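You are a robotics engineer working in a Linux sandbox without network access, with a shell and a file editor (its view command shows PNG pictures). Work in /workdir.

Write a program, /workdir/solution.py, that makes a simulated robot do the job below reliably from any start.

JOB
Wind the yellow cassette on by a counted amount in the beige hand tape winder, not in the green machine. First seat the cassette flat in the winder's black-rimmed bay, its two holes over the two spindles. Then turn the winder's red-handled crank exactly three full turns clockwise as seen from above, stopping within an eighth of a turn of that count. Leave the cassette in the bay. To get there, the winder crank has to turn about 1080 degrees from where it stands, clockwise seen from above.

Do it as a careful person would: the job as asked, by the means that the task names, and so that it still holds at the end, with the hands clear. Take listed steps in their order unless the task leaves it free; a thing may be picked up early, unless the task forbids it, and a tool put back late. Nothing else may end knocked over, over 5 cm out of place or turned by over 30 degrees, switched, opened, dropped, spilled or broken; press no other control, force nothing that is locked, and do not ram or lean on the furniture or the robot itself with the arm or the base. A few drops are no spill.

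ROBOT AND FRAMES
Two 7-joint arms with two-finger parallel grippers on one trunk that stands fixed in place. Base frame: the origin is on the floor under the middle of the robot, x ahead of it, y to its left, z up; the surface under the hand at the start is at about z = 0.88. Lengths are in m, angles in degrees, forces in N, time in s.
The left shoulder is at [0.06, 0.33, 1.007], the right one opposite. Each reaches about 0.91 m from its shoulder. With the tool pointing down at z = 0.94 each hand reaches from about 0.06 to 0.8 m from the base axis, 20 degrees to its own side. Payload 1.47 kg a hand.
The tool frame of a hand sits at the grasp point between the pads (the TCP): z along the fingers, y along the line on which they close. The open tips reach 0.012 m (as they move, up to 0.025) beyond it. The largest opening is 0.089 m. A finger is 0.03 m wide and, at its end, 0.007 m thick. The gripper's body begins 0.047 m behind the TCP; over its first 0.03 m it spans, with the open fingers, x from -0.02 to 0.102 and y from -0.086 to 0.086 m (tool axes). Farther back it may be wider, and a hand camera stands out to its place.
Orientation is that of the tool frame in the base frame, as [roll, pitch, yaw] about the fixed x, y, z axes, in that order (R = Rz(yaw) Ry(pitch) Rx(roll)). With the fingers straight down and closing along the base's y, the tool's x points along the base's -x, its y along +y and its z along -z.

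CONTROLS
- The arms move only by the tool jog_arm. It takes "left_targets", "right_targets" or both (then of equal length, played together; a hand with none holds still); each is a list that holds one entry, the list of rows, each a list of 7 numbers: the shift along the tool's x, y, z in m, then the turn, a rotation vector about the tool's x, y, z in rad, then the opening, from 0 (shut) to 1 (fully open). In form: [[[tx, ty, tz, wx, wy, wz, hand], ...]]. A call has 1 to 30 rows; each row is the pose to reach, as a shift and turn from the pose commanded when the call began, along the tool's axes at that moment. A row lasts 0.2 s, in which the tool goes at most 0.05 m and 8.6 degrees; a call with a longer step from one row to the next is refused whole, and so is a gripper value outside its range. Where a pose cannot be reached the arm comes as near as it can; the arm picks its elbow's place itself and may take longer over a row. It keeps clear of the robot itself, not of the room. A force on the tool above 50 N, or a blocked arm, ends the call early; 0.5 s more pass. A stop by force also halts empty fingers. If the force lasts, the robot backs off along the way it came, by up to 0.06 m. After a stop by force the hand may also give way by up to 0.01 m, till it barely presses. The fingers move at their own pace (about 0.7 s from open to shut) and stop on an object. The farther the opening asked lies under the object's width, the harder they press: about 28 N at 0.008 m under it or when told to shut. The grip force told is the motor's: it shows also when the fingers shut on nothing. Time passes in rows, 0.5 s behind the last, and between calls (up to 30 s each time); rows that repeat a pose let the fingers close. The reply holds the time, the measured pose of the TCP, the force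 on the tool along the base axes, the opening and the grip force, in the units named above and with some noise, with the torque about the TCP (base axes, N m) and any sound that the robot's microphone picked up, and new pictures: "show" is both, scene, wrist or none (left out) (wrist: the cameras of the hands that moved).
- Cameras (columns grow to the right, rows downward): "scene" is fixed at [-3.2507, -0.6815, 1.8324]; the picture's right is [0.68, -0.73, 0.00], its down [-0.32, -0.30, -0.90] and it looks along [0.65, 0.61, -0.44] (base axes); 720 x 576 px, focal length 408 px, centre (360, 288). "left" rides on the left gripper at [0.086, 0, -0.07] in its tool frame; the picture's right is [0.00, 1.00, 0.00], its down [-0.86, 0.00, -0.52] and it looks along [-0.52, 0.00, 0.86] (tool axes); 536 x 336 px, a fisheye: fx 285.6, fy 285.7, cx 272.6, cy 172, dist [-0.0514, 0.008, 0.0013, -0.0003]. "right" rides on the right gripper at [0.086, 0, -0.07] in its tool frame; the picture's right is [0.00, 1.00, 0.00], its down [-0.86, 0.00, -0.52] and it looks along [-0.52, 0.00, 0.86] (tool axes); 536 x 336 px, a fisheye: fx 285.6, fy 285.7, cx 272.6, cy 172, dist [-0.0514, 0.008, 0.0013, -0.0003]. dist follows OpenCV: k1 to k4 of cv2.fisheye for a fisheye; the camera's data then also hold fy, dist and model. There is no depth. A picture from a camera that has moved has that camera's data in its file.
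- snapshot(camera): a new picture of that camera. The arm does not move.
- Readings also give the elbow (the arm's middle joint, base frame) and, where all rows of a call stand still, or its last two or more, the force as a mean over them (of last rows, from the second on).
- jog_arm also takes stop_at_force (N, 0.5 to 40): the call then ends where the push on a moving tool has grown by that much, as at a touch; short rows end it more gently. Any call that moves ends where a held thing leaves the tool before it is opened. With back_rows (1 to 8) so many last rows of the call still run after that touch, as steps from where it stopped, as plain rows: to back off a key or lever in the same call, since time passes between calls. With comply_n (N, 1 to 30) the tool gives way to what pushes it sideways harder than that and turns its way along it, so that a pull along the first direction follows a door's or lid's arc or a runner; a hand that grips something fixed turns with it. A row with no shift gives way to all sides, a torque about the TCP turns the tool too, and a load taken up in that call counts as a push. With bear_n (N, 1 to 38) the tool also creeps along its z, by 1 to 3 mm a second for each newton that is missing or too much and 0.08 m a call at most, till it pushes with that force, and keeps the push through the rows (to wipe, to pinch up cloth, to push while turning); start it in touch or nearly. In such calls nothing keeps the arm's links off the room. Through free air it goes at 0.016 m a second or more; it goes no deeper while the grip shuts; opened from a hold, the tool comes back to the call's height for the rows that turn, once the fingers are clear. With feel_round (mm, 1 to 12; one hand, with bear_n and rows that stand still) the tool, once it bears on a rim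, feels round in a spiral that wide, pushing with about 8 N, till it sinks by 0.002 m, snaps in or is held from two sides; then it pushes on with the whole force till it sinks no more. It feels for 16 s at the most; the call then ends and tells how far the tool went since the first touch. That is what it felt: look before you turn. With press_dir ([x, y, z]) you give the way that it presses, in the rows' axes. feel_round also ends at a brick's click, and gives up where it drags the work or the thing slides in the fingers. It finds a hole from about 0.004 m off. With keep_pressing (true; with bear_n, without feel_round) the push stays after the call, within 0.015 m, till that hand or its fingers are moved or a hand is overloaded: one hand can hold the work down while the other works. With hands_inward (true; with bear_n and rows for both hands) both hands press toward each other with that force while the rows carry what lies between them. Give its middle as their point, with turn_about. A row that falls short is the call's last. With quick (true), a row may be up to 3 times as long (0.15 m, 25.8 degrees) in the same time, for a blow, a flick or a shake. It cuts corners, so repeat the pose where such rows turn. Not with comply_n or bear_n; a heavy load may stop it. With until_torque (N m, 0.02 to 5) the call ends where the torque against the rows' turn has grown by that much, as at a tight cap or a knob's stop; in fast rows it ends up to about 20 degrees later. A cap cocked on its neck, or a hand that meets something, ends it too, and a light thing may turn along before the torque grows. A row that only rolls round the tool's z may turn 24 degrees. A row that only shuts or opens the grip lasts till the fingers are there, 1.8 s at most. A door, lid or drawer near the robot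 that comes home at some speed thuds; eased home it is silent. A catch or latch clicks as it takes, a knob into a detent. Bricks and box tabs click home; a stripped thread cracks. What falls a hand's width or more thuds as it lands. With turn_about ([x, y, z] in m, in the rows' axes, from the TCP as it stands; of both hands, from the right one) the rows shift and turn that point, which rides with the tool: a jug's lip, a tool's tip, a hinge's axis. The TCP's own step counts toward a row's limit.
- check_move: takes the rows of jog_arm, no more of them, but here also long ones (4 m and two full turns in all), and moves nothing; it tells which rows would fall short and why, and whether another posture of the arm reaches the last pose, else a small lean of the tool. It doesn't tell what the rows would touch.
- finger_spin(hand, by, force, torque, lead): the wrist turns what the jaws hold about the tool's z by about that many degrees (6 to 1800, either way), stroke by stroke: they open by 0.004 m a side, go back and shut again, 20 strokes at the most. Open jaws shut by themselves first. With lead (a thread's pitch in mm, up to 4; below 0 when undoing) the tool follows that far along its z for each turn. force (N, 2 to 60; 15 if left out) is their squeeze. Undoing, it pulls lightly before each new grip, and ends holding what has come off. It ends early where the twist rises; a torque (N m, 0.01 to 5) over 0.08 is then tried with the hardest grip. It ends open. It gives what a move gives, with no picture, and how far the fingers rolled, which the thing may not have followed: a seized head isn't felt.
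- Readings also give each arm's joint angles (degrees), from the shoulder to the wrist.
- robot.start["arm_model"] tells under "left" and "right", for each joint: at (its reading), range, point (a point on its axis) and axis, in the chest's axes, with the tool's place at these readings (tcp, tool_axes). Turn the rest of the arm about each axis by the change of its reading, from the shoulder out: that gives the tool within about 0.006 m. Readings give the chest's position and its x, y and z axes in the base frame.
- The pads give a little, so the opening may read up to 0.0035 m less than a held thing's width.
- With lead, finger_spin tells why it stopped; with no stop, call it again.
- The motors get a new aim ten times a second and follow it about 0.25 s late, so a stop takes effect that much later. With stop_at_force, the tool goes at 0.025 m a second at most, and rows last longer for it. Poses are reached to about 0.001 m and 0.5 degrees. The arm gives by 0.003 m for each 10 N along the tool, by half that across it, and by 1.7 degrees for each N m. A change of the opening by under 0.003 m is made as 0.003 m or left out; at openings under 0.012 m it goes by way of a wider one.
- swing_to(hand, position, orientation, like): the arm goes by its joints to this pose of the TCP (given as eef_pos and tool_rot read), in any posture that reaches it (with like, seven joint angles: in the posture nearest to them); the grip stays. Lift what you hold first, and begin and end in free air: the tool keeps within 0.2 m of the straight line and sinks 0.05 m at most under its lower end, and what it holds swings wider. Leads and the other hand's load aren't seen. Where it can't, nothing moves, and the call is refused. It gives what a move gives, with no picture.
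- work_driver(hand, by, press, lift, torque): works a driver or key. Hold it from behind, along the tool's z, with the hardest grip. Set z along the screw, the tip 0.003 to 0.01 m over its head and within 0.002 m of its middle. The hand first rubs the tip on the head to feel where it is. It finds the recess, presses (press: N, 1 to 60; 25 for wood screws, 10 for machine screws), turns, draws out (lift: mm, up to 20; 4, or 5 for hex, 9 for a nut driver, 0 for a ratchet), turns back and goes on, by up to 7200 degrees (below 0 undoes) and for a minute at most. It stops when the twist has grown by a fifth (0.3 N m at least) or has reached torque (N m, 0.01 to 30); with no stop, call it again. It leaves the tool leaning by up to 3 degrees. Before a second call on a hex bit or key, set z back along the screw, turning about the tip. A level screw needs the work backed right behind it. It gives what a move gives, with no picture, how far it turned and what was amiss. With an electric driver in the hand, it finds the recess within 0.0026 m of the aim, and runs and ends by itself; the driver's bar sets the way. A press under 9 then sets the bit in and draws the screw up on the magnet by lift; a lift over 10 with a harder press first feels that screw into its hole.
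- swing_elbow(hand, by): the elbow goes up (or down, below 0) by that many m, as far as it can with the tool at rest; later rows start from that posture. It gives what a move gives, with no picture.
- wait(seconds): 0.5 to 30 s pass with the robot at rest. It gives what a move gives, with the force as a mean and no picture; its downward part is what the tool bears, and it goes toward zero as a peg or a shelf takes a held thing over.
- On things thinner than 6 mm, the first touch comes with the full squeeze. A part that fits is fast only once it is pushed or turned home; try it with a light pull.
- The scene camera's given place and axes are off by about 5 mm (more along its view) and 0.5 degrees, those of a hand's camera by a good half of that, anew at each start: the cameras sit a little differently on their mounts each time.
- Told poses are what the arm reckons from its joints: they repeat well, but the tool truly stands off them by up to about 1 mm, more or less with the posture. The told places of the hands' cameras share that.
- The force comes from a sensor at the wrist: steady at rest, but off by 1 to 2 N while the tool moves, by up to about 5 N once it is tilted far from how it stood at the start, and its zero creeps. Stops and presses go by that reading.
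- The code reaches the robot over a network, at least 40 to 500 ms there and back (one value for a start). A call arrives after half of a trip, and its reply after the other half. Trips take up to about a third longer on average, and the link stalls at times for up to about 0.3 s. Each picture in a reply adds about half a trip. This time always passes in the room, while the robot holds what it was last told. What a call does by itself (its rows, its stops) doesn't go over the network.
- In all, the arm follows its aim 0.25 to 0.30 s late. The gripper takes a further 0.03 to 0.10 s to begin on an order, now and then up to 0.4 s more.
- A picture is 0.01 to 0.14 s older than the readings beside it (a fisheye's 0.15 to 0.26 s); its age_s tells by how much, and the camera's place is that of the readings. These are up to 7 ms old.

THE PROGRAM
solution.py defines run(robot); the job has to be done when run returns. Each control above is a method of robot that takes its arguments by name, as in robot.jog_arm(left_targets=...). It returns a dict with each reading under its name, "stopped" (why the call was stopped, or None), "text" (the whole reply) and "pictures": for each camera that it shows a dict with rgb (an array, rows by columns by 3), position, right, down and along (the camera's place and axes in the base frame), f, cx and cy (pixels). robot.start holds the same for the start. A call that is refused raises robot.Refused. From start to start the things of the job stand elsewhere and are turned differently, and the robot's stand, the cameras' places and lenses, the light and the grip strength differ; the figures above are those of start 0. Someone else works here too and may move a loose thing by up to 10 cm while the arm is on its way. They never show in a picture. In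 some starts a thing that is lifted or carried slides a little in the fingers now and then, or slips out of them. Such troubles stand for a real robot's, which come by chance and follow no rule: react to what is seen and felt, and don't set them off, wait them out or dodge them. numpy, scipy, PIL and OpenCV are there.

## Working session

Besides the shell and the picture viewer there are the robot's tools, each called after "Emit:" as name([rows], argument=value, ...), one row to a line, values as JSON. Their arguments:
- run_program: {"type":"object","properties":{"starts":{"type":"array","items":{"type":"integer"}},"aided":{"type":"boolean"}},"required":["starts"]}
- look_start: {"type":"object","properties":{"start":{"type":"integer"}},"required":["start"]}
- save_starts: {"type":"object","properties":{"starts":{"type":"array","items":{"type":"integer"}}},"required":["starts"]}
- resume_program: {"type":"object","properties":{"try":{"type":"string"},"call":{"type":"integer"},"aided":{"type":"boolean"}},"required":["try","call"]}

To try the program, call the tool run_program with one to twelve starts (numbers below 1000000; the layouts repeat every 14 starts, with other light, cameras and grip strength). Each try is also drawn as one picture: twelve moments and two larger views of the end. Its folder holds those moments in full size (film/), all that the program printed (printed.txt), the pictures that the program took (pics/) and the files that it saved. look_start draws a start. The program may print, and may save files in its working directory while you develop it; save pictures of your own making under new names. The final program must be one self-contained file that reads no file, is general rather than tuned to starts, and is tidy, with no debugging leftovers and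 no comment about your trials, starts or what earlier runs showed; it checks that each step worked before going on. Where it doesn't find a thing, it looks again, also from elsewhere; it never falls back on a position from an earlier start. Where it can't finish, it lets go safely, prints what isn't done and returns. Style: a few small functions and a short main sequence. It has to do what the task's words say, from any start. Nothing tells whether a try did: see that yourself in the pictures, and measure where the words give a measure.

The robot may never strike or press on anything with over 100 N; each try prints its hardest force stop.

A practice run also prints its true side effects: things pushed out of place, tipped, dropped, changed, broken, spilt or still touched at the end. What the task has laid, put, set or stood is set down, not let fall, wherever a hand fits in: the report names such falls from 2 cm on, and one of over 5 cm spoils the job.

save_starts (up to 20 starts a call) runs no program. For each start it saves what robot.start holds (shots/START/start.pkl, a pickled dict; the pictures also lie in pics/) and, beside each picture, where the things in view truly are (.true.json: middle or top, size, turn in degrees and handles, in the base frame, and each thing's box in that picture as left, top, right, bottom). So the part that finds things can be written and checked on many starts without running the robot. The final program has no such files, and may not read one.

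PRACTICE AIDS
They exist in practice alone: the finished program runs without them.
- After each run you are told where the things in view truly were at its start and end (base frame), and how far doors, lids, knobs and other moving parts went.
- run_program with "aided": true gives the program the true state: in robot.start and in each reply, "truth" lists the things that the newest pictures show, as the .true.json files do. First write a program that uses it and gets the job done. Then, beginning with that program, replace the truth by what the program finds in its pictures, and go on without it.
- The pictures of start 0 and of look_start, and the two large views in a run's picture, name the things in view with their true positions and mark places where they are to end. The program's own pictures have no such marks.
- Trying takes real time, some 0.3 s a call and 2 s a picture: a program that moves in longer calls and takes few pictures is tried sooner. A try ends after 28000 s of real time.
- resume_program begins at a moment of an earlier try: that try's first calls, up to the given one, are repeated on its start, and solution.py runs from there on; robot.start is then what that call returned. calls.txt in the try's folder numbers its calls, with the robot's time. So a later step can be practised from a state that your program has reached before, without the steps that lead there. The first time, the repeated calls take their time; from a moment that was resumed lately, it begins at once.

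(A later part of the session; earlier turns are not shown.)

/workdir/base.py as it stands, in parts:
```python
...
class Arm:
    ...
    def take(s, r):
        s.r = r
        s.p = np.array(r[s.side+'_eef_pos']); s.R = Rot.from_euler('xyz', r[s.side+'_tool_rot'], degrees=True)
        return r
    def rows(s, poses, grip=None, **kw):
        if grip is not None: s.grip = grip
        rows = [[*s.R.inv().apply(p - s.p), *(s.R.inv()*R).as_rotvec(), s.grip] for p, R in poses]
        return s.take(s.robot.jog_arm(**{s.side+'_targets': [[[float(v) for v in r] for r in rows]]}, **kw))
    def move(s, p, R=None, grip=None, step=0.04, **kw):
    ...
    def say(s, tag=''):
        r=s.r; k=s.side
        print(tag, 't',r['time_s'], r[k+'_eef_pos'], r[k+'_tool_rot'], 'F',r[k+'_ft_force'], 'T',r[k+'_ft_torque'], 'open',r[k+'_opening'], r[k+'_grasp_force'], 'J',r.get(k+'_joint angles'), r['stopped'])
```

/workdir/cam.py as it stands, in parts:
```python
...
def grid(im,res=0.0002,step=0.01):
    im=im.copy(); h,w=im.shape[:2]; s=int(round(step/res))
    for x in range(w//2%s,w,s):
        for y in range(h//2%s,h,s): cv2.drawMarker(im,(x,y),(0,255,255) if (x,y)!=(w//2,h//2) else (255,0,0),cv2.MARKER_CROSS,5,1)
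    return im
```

```bash
cd /workdir; cat > vis.py <<'EOF'
import numpy as np, cv2
from scipy.optimize import least_squares
from scipy.spatial.transform import Rotation as Rot

def place(pose, pts):
    return Rot.from_euler('xyz', pose[3:]).apply(pts) + pose[:3]

def project(pic, mount, pts):
    axes = np.array([pic['right'], pic['down'], pic['along']])
    d = ((pts - pic['position']) @ axes.T - mount[:3]) @ Rot.from_rotvec(mount[3:]).as_matrix()
    r = np.hypot(d[..., 0], d[..., 1]) + 1e-12
    t = np.arctan2(r, d[..., 2])
    s = t * np.polyval([*pic['dist'][::-1], 1], t * t) / r
    return np.stack([pic['cx'] + pic['f'] * s * d[..., 0], pic['cy'] + pic['fy'] * s * d[..., 1]], -1)

def sample(img, uv):
    uv = uv.astype(np.float32)
    return cv2.remap(img, uv[..., 0], uv[..., 1], cv2.INTER_CUBIC, borderMode=cv2.BORDER_REPLICATE)

def line(a, b, n):
    """points from a to b, bright side on the left"""
    a, b = np.array(a, float), np.array(b, float)
    t = (b - a) / np.linalg.norm(b - a)
    p = a + np.linspace(.08, .92, n)[:, None] * (b - a)
    return np.c_[p, np.tile([-t[1], t[0]], (n, 1))]

def find_edges(pic, mount, pts, nrm, reach):
    gray = cv2.GaussianBlur(pic['rgb'].astype(np.float32).mean(2), (0, 0), 0.7)
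    uv = project(pic, mount, pts)
    tan = project(pic, mount, pts + 1e-4 * np.cross(nrm, [0, 0, 1])) - uv
    n = tan[:, ::-1] * [1, -1] / np.linalg.norm(tan, axis=1)[:, None]
    n *= np.sign(np.sum(n * (project(pic, mount, pts + 1e-4 * nrm) - uv), 1))[:, None]
    s = np.arange(-reach - 1, reach + 1.01, 0.5)
    prof = sample(gray, uv[:, None] + s[None, :, None] * n[:, None])
    g = prof[:, 2:] - prof[:, :-2]
    k = 1 + g[:, 1:-1].argmax(1); i = np.arange(len(k))
    a, b, c = g[i, k - 1], g[i, k], g[i, k + 1]
    off = s[k + 1] + 0.25 * (a - c) / np.minimum(a - 2 * b + c, -1e-6)
    ok = (b > 4) & (b >= a) & (b >= c) & (uv > 4).all(1) & (uv < np.array(gray.shape[::-1]) - 5).all(1)
    return uv + off[:, None] * n, n, ok
EOF
cat > cal1.py <<'EOF'
import pickle,sys
from vis import *
L=pickle.load(open('runs/003_start0/explore.pkl','rb'))
P=[r['pictures']['left'] for t,r in L]
def bay_model(dim,pose,cam):
    a,b,w,h=dim
    E=[]
    for (x,y,sg) in ((a+w,b+w,-1),(a,b,1)):
        c=[(-x,-y),(x,-y),(x,y),(-x,y)][::sg]
        E+= [line(c[i],c[(i+1)%4],14) for i in range(4)]
    E=np.vstack(E)
    pts=np.c_[E[:,:2],np.zeros(len(E))]; nrm=np.c_[E[:,2:],np.zeros(len(E))]
    R=Rot.from_euler('xyz',pose[3:]); 
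    c=R.inv().apply(cam-pose[:3])
    pts[:,2]=np.where(((c-pts)*nrm).sum(1)>0,0,h)
    return place(pose,pts),R.apply(nrm)
views=[P[i] for i in (0,1,2,3,6,7,8,9,10)]
x=np.r_[np.zeros(6),0.48,0.16,-np.pi/2,0.0525,0.034,0.004,0.005]
def un(x): return x[:6],np.array([x[6],x[7],0.92,0,0,x[8]]),x[9:13]
for reach in (9,6,4,3,3):
    m,pose,dim=un(x)
    obs=[find_edges(v,m,*bay_model(dim,pose,v['position']),reach) for v in views]
    def res(x,split=False):
        m,pose,dim=un(x); out=[]
        for v,(q,n,ok) in zip(views,obs):
            out.append((((project(v,m,bay_model(dim,pose,v['position'])[0])-q)*n).sum(1))[ok])
        return out if split else np.concatenate(out)
    x=least_squares(res,x,loss='cauchy',f_scale=0.3*reach/3,x_scale=1e-3).x
    print(np.round(x[:3]*1e3,2),np.round(np.degrees(x[3:6]),2),np.round(x[6:8],4),np.degrees(x[8]).round(2),np.round(x[9:]*1e3,2),[ (len(r),np.median(abs(r)).round(2)) for r in res(x,1)] if reach==3 else '')
m=x[:6]
np.save('tmp/m.npy',m)
def top(pic,pose,size=(0.14,0.1),res=0.0002):
    U,V=np.meshgrid(np.arange(-size[0]/2,size[0]/2,res),-np.arange(-size[1]/2,size[1]/2,res))
    pts=place(np.array(pose),np.c_[U.ravel(),V.ravel(),0*U.ravel()]).reshape(*U.shape,3)
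    return sample(pic['rgb'],project(pic,m,pts))
from cam import grid
cp=[0.228,0.071,0.892,0,0,np.radians(-58)]
a=np.hstack([grid(top(P[i],cp)) for i in (11,13)])
b=grid(top(P[0],[0.48-.015,0.16-.05,0.92,0,0,-np.pi/2],(0.35,0.16),0.00025),0.00025)
cv2.imwrite('tmp/a.png',np.vstack([a,b[:,:1400]])[:,:,::-1])
EOF
python3 cal1.py
```

```text
[0.82 1.24 8.44] [-0.15 -0.12  0.04] [0.4806 0.161 ] -90.05 [52.56 34.08  3.89  3.62] 
[0.68 1.15 8.53] [-0.18 -0.07  0.02] [0.4806 0.161 ] -90.01 [52.6  34.08  3.84  3.64] 
[0.62 1.09 8.49] [-0.19 -0.06  0.03] [0.4806 0.161 ] -90.01 [52.65 34.12  3.8   3.68] 
[0.59 1.14 8.5 ] [-0.17 -0.06  0.04] [0.4806 0.161 ] -90.02 [52.65 34.1   3.82  3.66] [(112, np.float64(0.53)), (112, np.float64(0.19)), (112, np.float64(0.12)), (108, np.float64(0.09)), (112, np.float64(0.41)), (100, np.float64(0.13)), (112, np.float64(0.15)), (109, np.float64(0.21)), (111, np.float64(0.12))]
[0.56 1.15 8.51] [-0.17 -0.05  0.04] [0.4806 0.161 ] -90.01 [52.65 34.1   3.81  3.68] [(112, np.float64(0.52)), (112, np.float64(0.19)), (112, np.float64(0.11)), (108, np.float64(0.09)), (112, np.float64(0.41)), (99, np.float64(0.12)), (112, np.float64(0.15)), (110, np.float64(0.21)), (111, np.float64(0.12))]
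```

View /workdir/tmp/a.png

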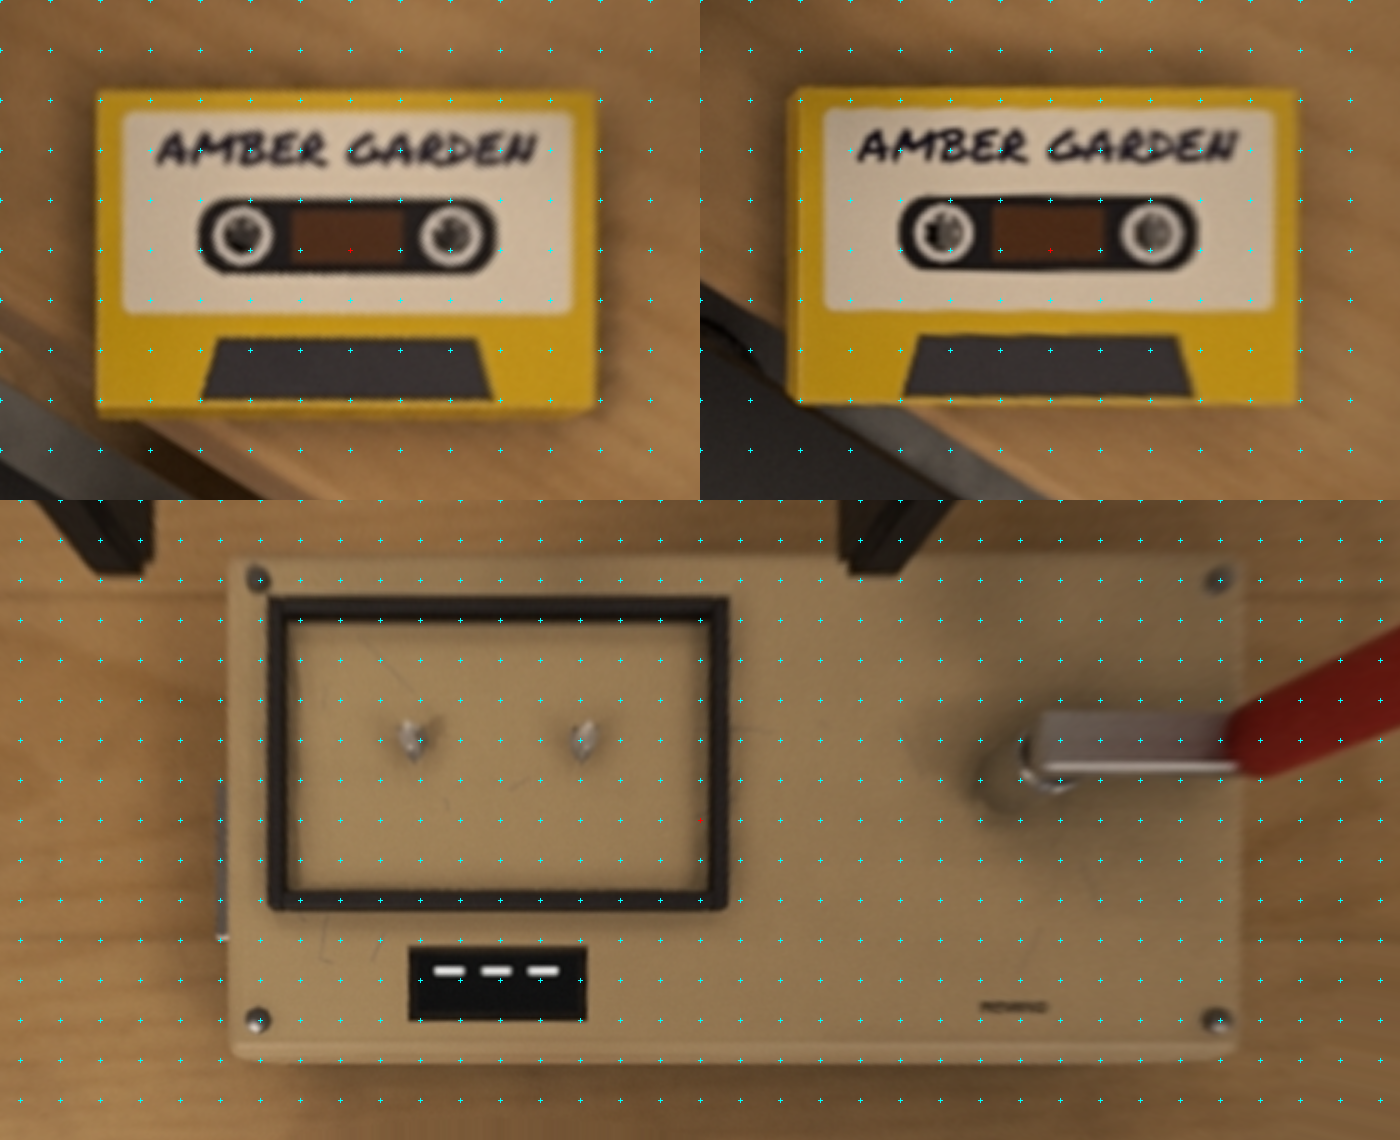

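```bash
cd /workdir; cat > solution.py <<'EOF'
"""Seat the yellow cassette in the hand winder's bay and turn its crank three times clockwise.

Poses are 4 x 4 matrices in the base frame; lengths are in m and angles in degrees.
Bay frame: origin in the middle of its floor, x toward the crank, y toward the spindles' side.
Cassette frame: origin in the middle of its top face, y away from the tape edge.
"""
import cv2
import numpy as np
from numpy.linalg import inv, norm
from scipy.optimize import least_squares
from scipy.spatial.transform import Rotation

WIND = 1080.0
BENCH_Z = 0.88
WINDER_HEIGHT = 0.04
THICKNESS, WIDTH = 0.012, 0.064                 # of the cassette
GRIP_DEPTH = 0.008                              # fingertips below the cassette's top
PIVOT = np.array([0.128, -0.005, 0.0])          # the crank's axis in the bay frame
CRANK_RADIUS, HANDLE_WIDTH, HANDLE_TOP = 0.04, 0.018, 0.052
OPEN = 0.089
WRIST_LIMIT = 150.0                             # beyond it the arm would swing its elbow down


class Failed(Exception):
    """A step of the job could not be done."""


# ---------------------------------------------------------------- geometry

def frame(x=0.0, y=0.0, z=0.0, roll=0.0, pitch=0.0, yaw=0.0):
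    pose = np.eye(4)
    pose[:3, :3] = Rotation.from_euler("xyz", [roll, pitch, yaw], degrees=True).as_matrix()
    pose[:3, 3] = x, y, z
    return pose


def pointing_down(x=0.0, y=0.0, z=0.0, yaw=0.0):
    return frame(x, y, z, roll=180.0, yaw=yaw)


def raised(pose, height):
    return frame(z=height) @ pose


def apply(pose, points):
    return np.asarray(points) @ pose[:3, :3].T + pose[:3, 3]


def wrap(angle):
    return (angle + 180.0) % 360.0 - 180.0


def heading(vector):
    return np.degrees(np.arctan2(vector[1], vector[0]))


def rotvec(pose):
    return Rotation.from_matrix(pose[:3, :3]).as_rotvec()


def gap(a, b):
    """Distance and angle between two poses."""
    return norm(a[:3, 3] - b[:3, 3]), np.degrees(norm(rotvec(inv(a) @ b)))


def tip_reach(opening):
    """How far the fingertips reach beyond the TCP."""
    return np.interp(opening, [0, 0.015, 0.045, 0.064, 0.08, OPEN],
                     [0.0246, 0.0256, 0.0238, 0.0206, 0.016, 0.0126])


# ---------------------------------------------------------------- edge models
# Rows: x, y, the normal toward the brighter side, the height of the wall on that edge.

def outline(corners, bright_inside, height=0.0, spacing=0.004):
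    """Edge points along a polygon whose corners run anticlockwise."""
    rows = []
    for a, b in zip(np.array(corners), np.roll(corners, -1, axis=0)):
        along = (b - a) / norm(b - a)
        normal = np.array([-along[1], along[0]]) * (1 if bright_inside else -1)
        for s in np.linspace(0.004, norm(b - a) - 0.004, max(2, int(norm(b - a) / spacing))):
            rows.append([*(a + s * along), *normal, height])
    return rows


def box(x0, x1, y0, y1):
    return [(x0, y0), (x1, y0), (x1, y1), (x0, y1)]


def arc(x, y, radius, angles):
    """Edge points round a dark disc."""
    return [[x + radius * np.cos(a), y + radius * np.sin(a), np.cos(a), np.sin(a), 0.0]
            for a in np.radians(angles)]


BAY_EDGES = np.array(
    outline(box(-0.0565, 0.0565, -0.0379, 0.0379), False, 0.0037)        # rim, outside
    + outline(box(-0.0526, 0.0526, -0.0341, 0.0341), True, 0.0037)       # rim, inside
    + outline(box(-0.022, 0.022, -0.065, -0.047), False, 0.001))         # counter
CASSETTE_EDGES = np.array(
    outline(box(-0.045, 0.045, -0.0126, 0.0278), True)                   # label
    + outline([(-0.029, -0.0296), (0.029, -0.0296), (0.026, -0.0176), (-0.026, -0.0176)], False)
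    + [[x, 0.003 + side * 0.0075, 0, side, 0]                            # window
       for x in np.linspace(-0.016, 0.016, 10) for side in (1, -1)]
    + arc(0.0225, 0.003, 0.0075, range(-60, 61, 20)) + arc(-0.0225, 0.003, 0.0075, range(120, 241, 20)))


# ---------------------------------------------------------------- vision

def project(pic, mount, points):
    """Pixels of base-frame points in a fisheye picture; mount corrects the camera's told place."""
    camera = np.eye(4)
    camera[:3] = np.column_stack([pic["right"], pic["down"], pic["along"], pic["position"]])
    d = apply(inv(camera @ mount), points)
    r = np.hypot(d[..., 0], d[..., 1]) + 1e-12
    theta = np.arctan2(r, d[..., 2])
    scale = theta * np.polyval([*pic["dist"][::-1], 1.0], theta ** 2) / r
    return d[..., :2] * scale[..., None] * [pic["f"], pic["fy"]] + [pic["cx"], pic["cy"]]


def sample(image, pixels):
    return cv2.remap(image, pixels.astype(np.float32), None, cv2.INTER_CUBIC,
                     borderMode=cv2.BORDER_REPLICATE)


def colours(pic, mount, points):
    """Red, green and blue at base-frame points (rows by columns by 3)."""
    smooth = cv2.GaussianBlur(pic["rgb"].astype(np.float32), (0, 0), 1.0)
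    return np.moveaxis(sample(smooth, project(pic, mount, points)).clip(0) + 5.0, -1, 0)


def brightness(pic):
    return cv2.GaussianBlur(pic["rgb"].astype(np.float32).mean(axis=2), (0, 0), 0.7)


def match_edges(pic, mount, edges, pose, reach):
    """Model points with a step in brightness within reach pixels: points, pixels, normals."""
    normals = np.c_[edges[:, 2:4], np.zeros(len(edges))]
    points = np.c_[edges[:, :2], np.zeros(len(edges))]
    wall_seen = np.sum((apply(inv(pose), pic["position"]) - points) * normals, axis=1) > 0
    points[:, 2] = np.where(wall_seen, 0.0, edges[:, 4])
    pixels, out, side = (project(pic, mount, apply(pose, points + 1e-4 * step))
                         for step in (0, normals, np.cross(normals, [0, 0, 1])))
    across = (side - pixels)[:, ::-1] * [1, -1]
    across *= np.sign(np.sum(across * (out - pixels), axis=1, keepdims=True))
    across /= norm(across, axis=1, keepdims=True) + 1e-12
    steps = np.arange(-reach - 1, reach + 1.1, 0.5)
    profile = sample(brightness(pic), pixels[:, None] + steps[:, None] * across[:, None])
    slope = (profile[:, 2:] - profile[:, :-2]) / (profile.max(axis=1, keepdims=True) + 10.0)
    best = 1 + slope[:, 1:-1].argmax(axis=1)
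    a, b, c = (slope[np.arange(len(best)), best + k] for k in (-1, 0, 1))
    shift = steps[best + 1] + 0.25 * (a - c) / np.minimum(a - 2 * b + c, -1e-6)
    good = (b > 0.025) & (b >= a) & (b >= c)
    good &= np.all((pixels > 3) & (pixels < np.array(pic["rgb"].shape[1::-1]) - 4), axis=1)
    return points[good], (pixels + shift[:, None] * across)[good], across[good]


def fit(pics, mount, edges, pose, tilt=0.0, calibrate=False, reaches=(6, 4, 3, 2)):
    """Refine a pose, and with calibrate the mount too; also gives the share of edges that agree."""
    spread = np.array([0.02, 0.02, 0.02, tilt, tilt, 10.0]
                      + [calibrate * s for s in (0.004, 0.004, 0.008, 0.3, 0.3, 0.3)])
    x = np.zeros(12)

    def state(x):
        return pose @ frame(*(x * spread)[:6]), mount @ frame(*(x * spread)[6:])

    def errors(x):
        p, m = state(x)
        return np.concatenate([np.sum((project(pic, m, apply(p, points)) - pixels) * across, axis=1)
                               for pic, (points, pixels, across) in zip(pics, matches)])

    for reach in reaches:
        p, m = state(x)
        matches = [match_edges(pic, m, edges, p, reach) for pic in pics]
        x = least_squares(lambda x: np.r_[errors(x), x], x, loss="soft_l1", f_scale=reach / 6,
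                          max_nfev=15).x
    return *state(x), np.sum(np.abs(errors(x)) < 1.0) / (len(edges) * len(pics))


def candidates(pic, mount, edges, z, count=4, cell=0.002):
    """The likeliest level poses of an edge model at height z, from a plan view of the picture."""
    x, y = np.meshgrid(np.arange(0.05, 0.85, cell), np.arange(-0.5, 0.7, cell))
    grid = np.dstack([x, y, np.full_like(x, z)])
    plan = np.log(sample(brightness(pic), project(pic, mount, grid)).clip(0) + 20.0)
    half = int(norm(edges[:, :2], axis=1).max() / cell) + 3
    yaws, scores = np.arange(0, 360, 5), []
    for yaw in yaws:
        kernel = np.zeros((2 * half + 1, 2 * half + 1), np.float32)
        for sign in (1, -1):
            spots = (edges[:, :2] + sign * cell * edges[:, 2:4]) @ frame(yaw=yaw)[:2, :2].T
            np.add.at(kernel, tuple(np.rint(spots / cell + half).astype(int).T[::-1]), sign)
        scores.append(cv2.filter2D(plan, -1, kernel))
    best, best_yaw = np.max(scores, axis=0), yaws[np.argmax(scores, axis=0)]
    for _ in range(count):
        at = np.unravel_index(best.argmax(), best.shape)
        yield frame(*grid[at], yaw=best_yaw[at])
        best[np.hypot(x - x[at], y - y[at]) < 0.04] = -np.inf


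def see_bay(pic, mount):
    """The bay's pose in a picture, or None."""
    for guess in candidates(pic, mount, BAY_EDGES, BENCH_Z + WINDER_HEIGHT + 0.002):
        pose, _, share = fit([pic], mount, BAY_EDGES, guess, reaches=(4, 3, 2))
        if share > 0.75:
            return pose
    return None


def check_cassette(pic, mount, guess, reaches=(10, 6, 4, 3, 2)):
    """The pose of the yellow cassette if it lies near the guess, or None."""
    pose, _, share = fit([pic], mount, CASSETTE_EDGES, guess, tilt=5.0, reaches=reaches)
    spots = [[(x, y, 0) for x in (-0.039, 0.039)] for y in (-0.022, 0.0)]
    (red, label_red), (green, label_green), (blue, label_blue) = \
        colours(pic, mount, apply(pose, spots)).mean(axis=2)
    yellow = blue / green < 0.65 * label_blue / label_green and red / green < 1.5 * label_red / label_green
    return pose if share > 0.7 and yellow else None


def see_cassette(pic, mount, levels):
    """The yellow cassette's pose anywhere in a picture, lying on one of these levels, or None."""
    for level in levels:
        for guess in candidates(pic, mount, CASSETTE_EDGES, level + THICKNESS):
            pose = check_cassette(pic, mount, guess, reaches=(4, 3, 2))
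            if pose is not None:
                return pose
    return None


def see_handle(pic, mount, bay):
    """The red handle's bearing round the crank's axis in the bay frame, or None."""
    angles = np.radians(np.arange(360.0))
    circle = PIVOT + CRANK_RADIUS * np.c_[np.cos(angles), np.sin(angles), np.zeros(360)]
    axis = np.array([circle + [0, 0, HANDLE_TOP - depth] for depth in (0.0, 0.012, 0.024)])
    red, green, _ = colours(pic, mount, apply(bay, axis))
    hits = np.exp(1j * angles[np.all(red > 2.2 * green, axis=0)])
    if len(hits) < 10 or abs(hits.mean()) < 0.95:
        return None
    return np.degrees(np.angle(hits.mean()))


# ---------------------------------------------------------------- the arm

class Hand:
    """One arm with its gripper and camera."""

    def __init__(self, robot, side):
        self.robot, self.side = robot, side
        self.shoulder = np.array(robot.start["arm_model"][side]["point"][0])
        self.mount = np.eye(4)
        self.asked = OPEN
        self.read(robot.start)

    def read(self, reply):
        self.pose = frame(*reply[self.side + "_eef_pos"], *reply[self.side + "_tool_rot"])
        self.opening = reply[self.side + "_opening"]
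        self.wrist = reply[self.side + "_joint angles"][6] * (1 if self.side == "left" else -1)
        self.stopped = reply["stopped"]
        print("   ", reply["time_s"], reply[self.side + "_eef_pos"], reply[self.side + "_tool_rot"], "F", reply[self.side + "_ft_force"], reply[self.side + "_ft_torque"][2], "o", self.opening, "J7", self.wrist, "el", reply[self.side + "_elbow"][2], (self.stopped or "")[:90], [l for l in reply["text"].split("\n") if "sound" in l or "lean" in l or "short" in l])  # DEBUG

    def look(self):
        return self.robot.snapshot(camera=self.side)["pictures"][self.side]

    def bearing(self, pose):
        return heading(pose[:3, 3] - self.shoulder)

    def wrist_at(self, pose):
        """The last joint's angle at a downward pose, with the elbow up."""
        return wrap(heading(pose[:3, 0]) - self.bearing(pose))

    def follow(self, poses, **options):
        """Go through the poses, a row each; False if the arm was stopped."""
        for first in range(0, len(poses), 20):
            steps = [inv(self.pose) @ pose for pose in poses[first:first + 20]]
            rows = [np.r_[step[:3, 3], rotvec(step), self.asked / OPEN].tolist() for step in steps]
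            self.read(self.robot.jog_arm(**{self.side + "_targets": [rows]}, **options))
            if self.stopped:
                return False
        return True

    def move(self, goal, step=0.03, **options):
        """Go straight to a pose, turning the way that keeps the wrist within its range."""
        start = self.pose
        expected = self.wrist_at(goal) - self.wrist + self.bearing(goal) - self.bearing(start)
        turn = expected + wrap(heading(goal[:3, 0]) - heading(start[:3, 0]) - expected)
        lean = rotvec(inv(frame(yaw=turn) @ start) @ goal)
        shift = goal[:3, 3] - start[:3, 3]
        count = int(max(norm(shift) / step, (abs(turn) + np.degrees(norm(lean))) / 7.5)) + 1
        poses = []
        for part in np.arange(1, count + 1) / count:
            pose = frame(yaw=part * turn) @ start
            pose[:3, :3] = pose[:3, :3] @ Rotation.from_rotvec(part * lean).as_matrix()
            pose[:3, 3] = start[:3, 3] + part * shift
            poses.append(pose)
        return self.follow(poses + [goal], **options)

    def travel(self, goal, height):
        """Go to a pose, crossing over at no less than this TCP height."""
        stops = [raised(pose, height - pose[2, 3]) for pose in (self.pose, goal) if pose[2, 3] < height - 0.002]
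        for pose in stops + [goal]:
            if not self.move(pose):
                raise Failed("the arm was stopped on its way: " + self.stopped)

    def feel(self, goal):
        """Creep to a pose; True if the hand touched something before it got there."""
        return not self.move(goal, step=0.001, stop_at_force=3.0)

    def grip(self, opening):
        self.asked = opening
        self.follow([self.pose] * 3)

    def holds(self, width):
        return self.asked < width - 0.006 and -0.004 < self.opening - width < 0.003


# ---------------------------------------------------------------- the job

def park(hand):
    """Take the idle arm out to its own side."""
    goal = pointing_down(0.3, 1.4 * hand.shoulder[1], max(hand.pose[2, 3], BENCH_Z + 0.3))
    goal = goal @ frame(yaw=-(hand.bearing(goal) + 0.8 * hand.wrist))
    hand.travel(goal, hand.pose[2, 3])


def overviews(hand):
    """Pictures of the bench from several high places."""
    for x, y, yaw in ((0.3, 0.1, -170), (0.4, 0.25, -90), (0.5, 0.15, 0), (0.35, 0.0, 90), (0.35, -0.1, -90)):
        hand.travel(pointing_down(x, y, BENCH_Z + 0.3, yaw), BENCH_Z + 0.2)
        yield hand.look()


def find_bay(hand, pictures):
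    for pics in (pictures, overviews(hand)):
        for pic in pics:
            bay = see_bay(pic, hand.mount)
            if bay is not None:
                return bay
    raise Failed("the winder's bay was not found")


def measure_bay(hand, bay):
    """Measure the bay and calibrate the camera: three views round it, then a touch on its floor."""
    views = sorted((bay @ pointing_down(z=0.1, yaw=yaw) for yaw in (0, 90, 180, 270)), key=hand.wrist_at)
    views.pop(0 if -hand.wrist_at(views[0]) > hand.wrist_at(views[-1]) else -1)
    pics = []
    for view in views:
        hand.travel(view, view[2, 3])
        pics.append(hand.look())
    bay, mount, share = fit(pics, hand.mount, BAY_EDGES, bay, calibrate=True, reaches=(16, 10, 6, 3, 2, 2))
    if share < 0.7:
        raise Failed("the bay could not be measured")
    spot = min((bay @ pointing_down(0, -0.016, tip_reach(0), yaw) for yaw in (0, 180)),
               key=lambda pose: abs(hand.wrist_at(pose) - hand.wrist))
    hand.grip(0.0)
    hand.travel(raised(spot, 0.018), views[0][2, 3] - 0.02)
    if not hand.feel(raised(spot, -0.018)):
        raise Failed("the bay's floor was not felt")
    error = hand.pose[2, 3] - spot[2, 3]
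    hand.mount = frame(*(error * pics[0][axis][2] for axis in ("right", "down", "along"))) @ mount
    hand.move(raised(spot, 0.05))
    hand.grip(OPEN)
    print("bay", raised(bay, error)[:3, 3].round(4), heading(bay[:3, 0]).round(2), "share", share, "err", error, "mount", hand.mount[:3, 3].round(4), np.degrees(rotvec(hand.mount)).round(2))  # DEBUG
    return raised(bay, error)


def show(tag, pose):  # DEBUG
    print(tag, None if pose is None else (pose[:3, 3].round(4).tolist(), Rotation.from_matrix(pose[:3, :3]).as_euler("xyz", degrees=True).round(2).tolist()))  # DEBUG


def find_cassette(hand, bay):
    for pic in overviews(hand):
        cassette = see_cassette(pic, hand.mount, (bay[2, 3] - WINDER_HEIGHT, bay[2, 3]))
        show("found", cassette)  # DEBUG
        if cassette is not None:
            return cassette
    raise Failed("the yellow cassette was not found")


def choose_grasp(hand, cassette, bay):
    """The hand's pose in the cassette's frame that suits both the pick and the bay."""
    def cost(grasp):
        pick, put = hand.wrist_at(cassette @ grasp), hand.wrist_at(bay @ grasp)
        camera = apply(inv(bay) @ cassette @ grasp, [0.07, 0, 0])
        return (abs(pick - put) + 100 * max(0, max(abs(pick), abs(put)) - WRIST_LIMIT)
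                + 1e4 * max(0, 0.12 - norm((camera - PIVOT)[:2])))

    return min((pointing_down(z=tip_reach(WIDTH) - GRIP_DEPTH, yaw=yaw) for yaw in (0, 180)), key=cost)


def pick(hand, cassette, bay):
    """Grip the cassette across its width; gives its pose in the tool's frame, or None."""
    grasp = choose_grasp(hand, cassette, bay)
    hand.grip(0.078)
    for height in (0.09, 0.025):
        hand.travel(raised(cassette @ grasp, height), bay[2, 3] + 0.09 if height > 0.05 else 0)
        cassette = check_cassette(hand.look(), hand.mount, cassette)
        show("close", cassette)  # DEBUG
        if cassette is None:
            return None
    hand.move(raised(cassette @ grasp, 0.02))
    if hand.feel(cassette @ grasp):
        return None
    hand.grip(WIDTH - 0.009)
    return inv(grasp) if hand.holds(WIDTH) else None


def in_hand(hand, held):
    """Where the cassette now sits in the tool's frame, or None if it is gone."""
    if not hand.holds(WIDTH):
        return None
    cassette = check_cassette(hand.look(), hand.mount, hand.pose @ held, reaches=(16, 10, 6, 4, 3, 2))
    show("held", None if cassette is None else inv(hand.pose) @ cassette)  # DEBUG
    return None if cassette is None else inv(hand.pose) @ cassette


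def put_in(hand, held, bay):
    seat = raised(bay, THICKNESS)
    height = (seat @ inv(held))[2, 3] + HANDLE_TOP + 0.012
    hand.travel(raised(seat @ inv(held), 0.03), height)
    for _ in range(2):
        held = in_hand(hand, held)
        if held is None:
            return
        hand.move(raised(seat @ inv(held), 0.016))
    hand.feel(raised(seat @ inv(held), -0.003))
    show("down", inv(seat) @ hand.pose @ held)  # DEBUG


def is_seated(cassette, bay):
    distance, angle = gap(cassette, raised(bay, THICKNESS))
    show("seated?", inv(raised(bay, THICKNESS)) @ cassette)  # DEBUG
    return distance < 0.0035 and angle < 3.0


def seat_cassette(hand, bay):
    cassette = None
    for _ in range(4):
        if cassette is None:
            cassette = find_cassette(hand, bay)
        held = pick(hand, cassette, bay)
        if held is not None:
            put_in(hand, held, bay)
        hand.grip(0.078)
        hand.move(raised(hand.pose, 0.06))
        cassette = see_cassette(hand.look(), hand.mount, (bay[2, 3], bay[2, 3] - WINDER_HEIGHT))
        if cassette is not None and is_seated(cassette, bay):
            return
    raise Failed("the cassette is not seated in the bay")


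def wind(hand, bay):
    """Turn the crank in strokes, the wrist turning with the handle and going back open."""
    def on_handle(angle, flip):
        return bay @ frame(*PIVOT, yaw=angle) @ pointing_down(CRANK_RADIUS, 0, HANDLE_TOP + 0.004, flip)

    hand.travel(bay @ pointing_down(*PIVOT[:2], 0.12, 0), bay[2, 3] + 0.12)
    angle = see_handle(hand.look(), hand.mount, bay)
    end = angle - WIND
    hand.grip(0.04)
    for _ in range(12):
        print("crank", angle, end)  # DEBUG
        if angle - end < 4:
            return
        flip = max((0, 180), key=lambda f: wrap(hand.wrist_at(on_handle(angle, f)) + 180 - WRIST_LIMIT))
        stroke = min(angle - end, 185, hand.wrist_at(on_handle(angle, flip)) + WRIST_LIMIT - 15)
        hand.travel(on_handle(angle, flip), bay[2, 3] + HANDLE_TOP + 0.04)
        hand.grip(HANDLE_WIDTH - 0.008)
        hand.follow([on_handle(a, flip) for a in np.linspace(angle, angle - stroke, int(stroke / 7.5) + 2)[1:]])
        hand.grip(0.04)
        hand.move(raised(hand.pose, 0.036))
        seen = see_handle(hand.look(), hand.mount, bay)
        angle = angle - stroke + wrap(seen - angle + stroke)
    raise Failed("the crank is not turned")


def run(robot):
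    hand = Hand(robot, "left")
    try:
        park(Hand(robot, "right"))
        bay = measure_bay(hand, find_bay(hand, [robot.start["pictures"][side] for side in ("left", "right")]))
        seat_cassette(hand, bay)
        wind(hand, bay)
    except Failed as error:
        print("Not done:", error)
    hand.grip(OPEN)
    hand.move(raised(hand.pose, 0.1))
EOF
cat > test_start.py <<'EOF'
import pickle,json,time,sys,glob
from solution import *
for s in sorted(int(d.split('/')[1]) for d in glob.glob('shots/*')):
    if len(sys.argv)>1 and s<int(sys.argv[1]): continue
    d=pickle.load(open(f'shots/{s}/start.pkl','rb'))
    T=json.load(open(f'shots/{s}/pics/000_left.true.json'))['things']
    tb=[t for t in T if t['name']=='winder bay'][0]; tc=[t for t in T if t['name']=='cassette'][0]
    out=f'{s}'
    for c in ('left','right'):
        pic=d['pictures'][c]; t=time.time()
        b=see_bay(pic,np.eye(4)); k=see_cassette(pic,np.eye(4),[0.88])
        f=lambda p,q,y: 'None' if p is None else f"{np.round((p[:3,3]-q)*1e3).astype(int)} {wrap(heading(p[:3,0])-y):.1f}"
        h=None if b is None else see_handle(pic,np.eye(4),b)
        out+=f" | {c} bay {f(b,tb['top'],tb['yaw'])} cass {f(k,np.array(tc['centre'])+[0,0,.006],tc['yaw'])} h {h if h is None else round(h,1)} {time.time()-t:.1f}s"
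    print(out)
EOF
python3 test_start.py
```

```text
0 | left bay [-6  0  6] 0.1 cass None h -4.0 1.8s | right bay [-3  5 -1] -0.1 cass None h -2.0 1.7s
1 | left bay [-3  1  0] -0.3 cass None h -4.0 1.6s | right bay [-2 -1 -4] -0.1 cass None h -2.5 1.7s
2 | left bay [ 1 -2 -4] -0.1 cass [-1 -3  0] 0.0 h -3.5 1.6s | right bay [-3 -1  5] 0.1 cass [-13 -27  29] 2.5 h -3.5 1.7s
3 | left bay [-3 -1 -1] -0.0 cass [-4 -1  2] -0.3 h -5.0 1.6s | right bay [ 1 -1 -2] -0.2 cass [  2 -18  15] 1.2 h -4.0 1.6s
4 | left bay [-1 -2 -4] -0.4 cass [ 0 -2 -3] -0.5 h -2.0 1.6s | right bay [ 1 -1  1] 0.1 cass [ 0 -3  1] 0.5 h -5.5 1.6s
5 | left bay [ 2 -4 -8] -0.6 cass [ 2 -2 -6] -0.3 h -5.5 1.6s | right bay [-1  0  1] -0.2 cass [-1 -4  5] 0.7 h -5.0 1.6s
6 | left bay [ 2  0 -3] 0.1 cass [ 1  0 -2] -0.3 h -4.5 1.5s | right bay [-4  0  5] 0.5 cass [-4 -9 11] 0.1 h -3.5 1.6s
7 | left bay [-7 -4  3] -0.1 cass [-8 -4  4] -0.4 h None 1.6s | right bay [-3 -1 -2] 0.2 cass [-12 -24  27] -0.2 h -3.5 1.5s
8 | left bay [-2  0 -1] -0.1 cass [-5  2  3] 0.2 h -5.0 1.6s | right bay [ 1 -1 -2] 0.1 cass [-2 -3  6] 0.5 h -3.5 1.7s
9 | left bay [ 1 -1 -2] -0.2 cass [ 1  0 -3] -0.2 h None 1.5s | right bay [ 0 -2 -1] 0.3 cass [ -1 -13  13] 2.9 h -3.5 1.7s
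10 | left bay [-3  0  2] 0.2 cass [-3 -1  3] 0.7 h -4.0 1.6s | right bay [ 0  2 -2] 0.1 cass None h -2.0 1.5s
11 | left bay [-1 -3  6] 0.1 cass None h -4.0 1.7s | right bay [-2 -2 -2] -0.1 cass None h -2.5 1.7s
12 | left bay [0 2 2] 0.4 cass [-2  0  2] 0.1 h -5.5 1.5s | right bay [-3  2  5] -0.1 cass None h -5.5 1.5s
13 | left bay [ 1 -3 -2] 0.0 cass [ 2 -2  6] -0.2 h -3.5 1.5s | right bay [ 0 -1 -3] -0.1 cass None h -1.0 1.7s
```

```bash
cd /workdir; sed -i 's/for depth in (0.0, 0.012, 0.024)/for depth in (0.007, 0.015, 0.023)/' solution.py; python3 test_start.py 10 | cut -c1-200
```

```text
10 | left bay [-3  0  2] 0.2 cass [-3 -1  3] 0.7 h -1.5 1.8s | right bay [ 0  2 -2] 0.1 cass None h -0.0 1.8s
11 | left bay [-1 -3  6] 0.1 cass None h -2.0 1.6s | right bay [-2 -2 -2] -0.1 cass None h 1.0 1.8s
12 | left bay [0 2 2] 0.4 cass [-2  0  2] 0.1 h -2.0 1.6s | right bay [-3  2  5] -0.1 cass None h -1.5 1.7s
13 | left bay [ 1 -3 -2] 0.0 cass [ 2 -2  6] -0.2 h -1.5 1.6s | right bay [ 0 -1 -3] -0.1 cass None h 1.5 1.8s
```

Emit:
run_program(starts=[0])

```text
start 0: the program ran to its end; ended at 91 s after 47 calls; force stops 0; side effects: none; picture: runs/005_start0/film.png
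truly, at the start (base frame, m): cassette middle [0.228, 0.071, 0.886], turned -58.0 degrees; winder bay top [0.48, 0.16, 0.92], turned -90.0 degrees; drive duplicator middle [-2.909, 0.585, 0.891], turned -144.0 degrees; winder crank middle [0.475, 0.005, 0.945], turned to 0.0 degrees (shut 0.0, open 360.0); polisher lid middle [0.457, -0.29, 0.94], turned to -0.0 degrees (shut 0.0, open 100.0); polisher drive hub middle [0.47, -0.29, 0.927], turned to 0.0 degrees (shut 0.0, open 360.0); cassette middle [0.3, -0.199, 0.886], turned 90.0 degrees; polisher crank middle [0.47, -0.464, 0.95], turned to 0.0 degrees (shut 0.0, open 360.0)
truly, at the end (base frame, m): cassette middle [0.228, 0.071, 0.886], turned -58.0 degrees; winder bay top [0.48, 0.16, 0.92], turned -90.0 degrees; drive duplicator middle [-2.909, 0.585, 0.891], turned -144.0 degrees; winder crank middle [0.475, 0.005, 0.945], turned to 0.0 degrees (shut 0.0, open 360.0); polisher crank middle [0.47, -0.464, 0.95], turned to 0.0 degrees (shut 0.0, open 360.0); polisher lid middle [0.457, -0.29, 0.94], turned to -0.0 degrees (shut 0.0, open 100.0); winder spindle middle [0.483, 0.181, 0.924], turned to 0.0 degrees (shut 0.0, open 360.0); polisher drive hub middle [0.47, -0.29, 0.927], turned to 0.0 degrees (shut 0.0, open 360.0); cassette middle [0.3, -0.199, 0.886], turned 90.0 degrees
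truly, parts that move: winder crank turns from 0 (shut) to 360 (open) degrees: 0 at the start, 0 to 0 on the way, 0 at the end; polisher lid turns from 0 (shut) to 100 (open) degrees: -0 at the start, -0 to -0 on the way, -0 at the end; polisher drive hub turns from 0 (shut) to 360 (open) degrees: 0 at the start, 0 to 0 on the way, 0 at the end; polisher crank turns from 0 (shut) to 360 (open) degrees: 0 at the start, 0 to 0 on the way, 0 at the end; winder spindle turns from 0 (shut) to 360 (open) degrees: 0 at the start, 0 to 0 on the way, 0 at the end
949  []
    50.6 [0.2302, 0.0682, 1.018] [-176.1, 18.8, -58.4] F [-0.2, 0.6, 0.2] 0.0 o 0.078 J7 -2.8 el 1.3021  []
close None
    52.7 [0.2303, 0.0682, 1.0182] [-176.1, 18.7, -58.5] F [-0.3, 0.6, 0.2] 0.0 o 0.078 J7 -2.9 el 1.3021  []
    54.4 [0.2301, 0.0678, 1.0779] [-176.1, 18.7, -58.5] F [-0.1, 0.7, 0.3] 0.0 o 0.078 J7 -3.5 el 1.3021  []
seated? ([0.0899, -0.2521, -0.0396], [0.43, -0.1, 31.82])
    58.0 [0.2301, 0.0678, 1.0778] [-176.1, 18.7, -58.5] F [0.0, 0.7, 0.3] 0.01 o 0.078 J7 -3.4 el 1.3021  []
    59.7 [0.2284, 0.0708, 1.01] [-179.8, 0.3, -57.8] F [0.0, 0.1, 0.4] 0.0 o 0.078 J7 -6.5 el 1.2791  []
    61.0 [0.228, 0.0699, 0.9953] [-179.7, -0.2, -58.4] F [0.0, 0.2, 0.3] 0.0 o 0.078 J7 -6.9 el 1.2791  []
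close None
    63.1 [0.2282, 0.07, 0.9954] [-179.7, -0.3, -58.3] F [-0.2, 0.1, 0.3] 0.0 o 0.078 J7 -6.9 el 1.279  []
    64.6 [0.2284, 0.0698, 1.0551] [-179.7, -0.3, -58.3] F [-0.1, 0.0, 0.1] 0.0 o 0.078 J7 -6.9 el 1.279  []
seated? ([0.0896, -0.252, -0.0396], [0.4, -0.06, 31.82])
    68.4 [0.2282, 0.0697, 1.0549] [-179.7, -0.3, -58.3] F [-0.1, 0.1, 0.1] -0.01 o 0.078 J7 -6.9 el 1.279  []
    69.9 [0.2287, 0.071, 1.0097] [-179.2, 0.0, -58.3] F [-0.2, 0.0, 0.5] 0.0 o 0.078 J7 -6.9 el 1.279  []
    71.2 [0.2284, 0.0711, 0.9948] [-179.8, -0.1, -58.3] F [-0.2, 0.1, 0.4] 0.0 o 0.078 J7 -7.2 el 1.2791  []
close None
    73.3 [0.2285, 0.0711, 0.9949] [-179.7, -0.1, -58.3] F [-0.3, 0.2, 0.3] 0.0 o 0.078 J7 -7.2 el 1.2791  []
    74.8 [0.2286, 0.0711, 1.0553] [-179.7, -0.1, -58.3] F [-0.1, -0.1, 0.3] 0.0 o 0.078 J7 -7.2 el 1.2779  []
seated? ([0.0898, -0.2521, -0.0391], [0.53, -0.17, 31.82])
    78.5 [0.2285, 0.071, 1.0551] [-179.7, -0.1, -58.3] F [-0.1, -0.3, 0.3] 0.0 o 0.078 J7 -7.2 el 1.2788  []
    80.0 [0.228, 0.0712, 1.01] [-179.7, -0.1, -58.4] F [-0.3, -0.3, -0.2] 0.01 o 0.078 J7 -7.4 el 1.2781  []
    81.3 [0.2285, 0.0704, 0.9952] [-179.2, 0.0, -57.8] F [-0.1, -0.1, 0.4] 0.0 o 0.078 J7 -6.5 el 1.2791  []
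close None
    83.3 [0.2285, 0.0704, 0.9953] [-179.2, -0.1, -57.8] F [0.0, -0.1, 0.3] 0.0 o 0.078 J7 -6.6 el 1.2791  []
    84.8 [0.2285, 0.0703, 1.0559] [-179.2, -0.1, -57.8] F [0.2, 0.1, 0.3] 0.0 o 0.078 J7 -6.6 el 1.2782  []
seated? ([0.0897, -0.2521, -0.0397], [0.68, -0.06, 31.85])
Not done: the cassette is not seated in the bay
    88.7 [0.2283, 0.0703, 1.0556] [-179.2, -0.1, -57.8] F [0.1, 0.0, 0.4] 0.0 o 0.0889 J7 -6.6 el 1.2791  []
    90.5 [0.2287, 0.0703, 1.155] [-179.2, -0.3, -57.9] F [-0.1, 0.2, 0.1] 0.0 o 0.0889 J7 -5.9 el 1.2861  []
```

```bash
cd /workdir; d=$(ls -d runs/* | tail -1); echo $d; cut -c1-190 $d/printed.txt | head -62
```

```text
runs/005_start0
    0.0 [0.3593, 0.1551, 1.2075] [180.0, 0.0, -180.0] F [0.0, 0.0, 0.0] 0.0 o 0.0889 J7 -145.3 el 1.2999  []
    0.0 [0.3553, -0.1647, 1.2055] [-180.0, 0.0, -179.9] F [0.0, 0.0, 0.0] 0.0 o 0.0889 J7 139.7 el 1.295  []
    3.6 [0.2995, -0.4622, 1.2051] [179.9, 0.2, 82.7] F [0.1, 0.1, 0.2] -0.02 o 0.0889 J7 83.9 el 1.2582  []
    8.2 [0.4742, 0.1598, 1.0254] [-179.9, 0.1, -90.0] F [0.1, 0.0, -0.1] 0.0 o 0.0889 J7 -66.7 el 1.3039  []
    12.4 [0.4743, 0.16, 1.0263] [-180.0, 0.1, 0.1] F [0.0, 0.0, -0.1] 0.0 o 0.0889 J7 22.8 el 1.3039  []
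    16.6 [0.4744, 0.1602, 1.0267] [179.9, 0.1, 90.1] F [0.3, 0.0, 0.0] 0.0 o 0.0889 J7 112.4 el 1.3041  []
    19.4 [0.4744, 0.1602, 1.0266] [179.9, 0.1, 90.1] F [0.2, 0.1, 0.0] 0.01 o 0.0 J7 112.3 el 1.3041  []
    20.7 [0.4641, 0.1607, 1.006] [179.9, 0.1, 90.1] F [0.0, -0.1, -0.2] 0.0 o 0.0 J7 112.7 el 1.3039  []
    22.1 [0.4644, 0.1599, 0.9657] [-179.8, 0.0, 90.1] F [-0.2, -0.2, 0.4] 0.0 o 0.0 J7 112.7 el 1.304  []
    27.0 [0.4646, 0.1602, 0.9463] [-179.9, 0.0, 90.1] F [0.1, -0.2, 0.2] 0.01 o 0.0 J7 112.7 el 1.3031  []
    28.6 [0.4646, 0.1605, 0.9445] [-179.9, 0.0, 89.6] F [-0.1, 0.1, 0.5] 0.0 o 0.0 J7 112.2 el 1.3031 stopped in row 4 (left hand): the force on the tool changed by as much as was asked; the
    30.1 [0.464, 0.1604, 0.9982] [-179.9, 0.0, 90.1] F [0.0, -0.1, -0.1] 0.01 o 0.0 J7 112.7 el 1.304  []
    32.2 [0.4641, 0.1603, 0.998] [-179.9, 0.0, 90.1] F [-0.1, 0.1, 0.1] 0.01 o 0.0889 J7 112.7 el 1.304  []
bay [0.4805 0.1604 0.9199] -90.01 share 0.9471153846153846 err -0.0037465916137093824 mount [-0.0002  0.0016  0.0083] [-0.03  0.13  0.07]
    33.9 [0.4644, 0.1602, 1.0806] [-180.0, 0.0, 90.1] F [-0.1, 0.1, 0.0] 0.01 o 0.0889 J7 112.7 el 1.304  []
    38.8 [0.3701, 0.1258, 1.1372] [-179.9, -0.2, -58.8] F [-0.4, 0.1, 0.1] 0.02 o 0.0889 J7 -23.4 el 1.3008  []
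    42.9 [0.2997, 0.0991, 1.1802] [179.7, 0.1, -169.6] F [-0.1, 0.1, 0.0] 0.0 o 0.0889 J7 -119.5 el 1.2949  []
found ([0.2289, 0.0715, 0.9163], [3.9, 18.87, -58.23])
    46.0 [0.2998, 0.099, 1.1801] [179.7, 0.1, -169.5] F [-0.1, 0.0, 0.0] 0.0 o 0.078 J7 -119.4 el 1.2949  []
    50.6 [0.2302, 0.0682, 1.018] [-176.1, 18.8, -58.4] F [-0.2, 0.6, 0.2] 0.0 o 0.078 J7 -2.8 el 1.3021  []
close None
    52.7 [0.2303, 0.0682, 1.0182] [-176.1, 18.7, -58.5] F [-0.3, 0.6, 0.2] 0.0 o 0.078 J7 -2.9 el 1.3021  []
    54.4 [0.2301, 0.0678, 1.0779] [-176.1, 18.7, -58.5] F [-0.1, 0.7, 0.3] 0.0 o 0.078 J7 -3.5 el 1.3021  []
seated? ([0.0899, -0.2521, -0.0396], [0.43, -0.1, 31.82])
    58.0 [0.2301, 0.0678, 1.0778] [-176.1, 18.7, -58.5] F [0.0, 0.7, 0.3] 0.01 o 0.078 J7 -3.4 el 1.3021  []
    59.7 [0.2284, 0.0708, 1.01] [-179.8, 0.3, -57.8] F [0.0, 0.1, 0.4] 0.0 o 0.078 J7 -6.5 el 1.2791  []
    61.0 [0.228, 0.0699, 0.9953] [-179.7, -0.2, -58.4] F [0.0, 0.2, 0.3] 0.0 o 0.078 J7 -6.9 el 1.2791  []
close None
    63.1 [0.2282, 0.07, 0.9954] [-179.7, -0.3, -58.3] F [-0.2, 0.1, 0.3] 0.0 o 0.078 J7 -6.9 el 1.279  []
    64.6 [0.2284, 0.0698, 1.0551] [-179.7, -0.3, -58.3] F [-0.1, 0.0, 0.1] 0.0 o 0.078 J7 -6.9 el 1.279  []
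seated? ([0.0896, -0.252, -0.0396], [0.4, -0.06, 31.82])
    68.4 [0.2282, 0.0697, 1.0549] [-179.7, -0.3, -58.3] F [-0.1, 0.1, 0.1] -0.01 o 0.078 J7 -6.9 el 1.279  []
    69.9 [0.2287, 0.071, 1.0097] [-179.2, 0.0, -58.3] F [-0.2, 0.0, 0.5] 0.0 o 0.078 J7 -6.9 el 1.279  []
    71.2 [0.2284, 0.0711, 0.9948] [-179.8, -0.1, -58.3] F [-0.2, 0.1, 0.4] 0.0 o 0.078 J7 -7.2 el 1.2791  []
close None
    73.3 [0.2285, 0.0711, 0.9949] [-179.7, -0.1, -58.3] F [-0.3, 0.2, 0.3] 0.0 o 0.078 J7 -7.2 el 1.2791  []
    74.8 [0.2286, 0.0711, 1.0553] [-179.7, -0.1, -58.3] F [-0.1, -0.1, 0.3] 0.0 o 0.078 J7 -7.2 el 1.2779  []
seated? ([0.0898, -0.2521, -0.0391], [0.53, -0.17, 31.82])
    78.5 [0.2285, 0.071, 1.0551] [-179.7, -0.1, -58.3] F [-0.1, -0.3, 0.3] 0.0 o 0.078 J7 -7.2 el 1.2788  []
    80.0 [0.228, 0.0712, 1.01] [-179.7, -0.1, -58.4] F [-0.3, -0.3, -0.2] 0.01 o 0.078 J7 -7.4 el 1.2781  []
    81.3 [0.2285, 0.0704, 0.9952] [-179.2, 0.0, -57.8] F [-0.1, -0.1, 0.4] 0.0 o 0.078 J7 -6.5 el 1.2791  []
close None
    83.3 [0.2285, 0.0704, 0.9953] [-179.2, -0.1, -57.8] F [0.0, -0.1, 0.3] 0.0 o 0.078 J7 -6.6 el 1.2791  []
    84.8 [0.2285, 0.0703, 1.0559] [-179.2, -0.1, -57.8] F [0.2, 0.1, 0.3] 0.0 o 0.078 J7 -6.6 el 1.2782  []
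seated? ([0.0897, -0.2521, -0.0397], [0.68, -0.06, 31.85])
Not done: the cassette is not seated in the bay
    88.7 [0.2283, 0.0703, 1.0556] [-179.2, -0.1, -57.8] F [0.1, 0.0, 0.4] 0.0 o 0.0889 J7 -6.6 el 1.2791  []
    90.5 [0.2287, 0.0703, 1.155] [-179.2, -0.3, -57.9] F [-0.1, 0.2, 0.1] 0.0 o 0.0889 J7 -5.9 el 1.2861  []
```

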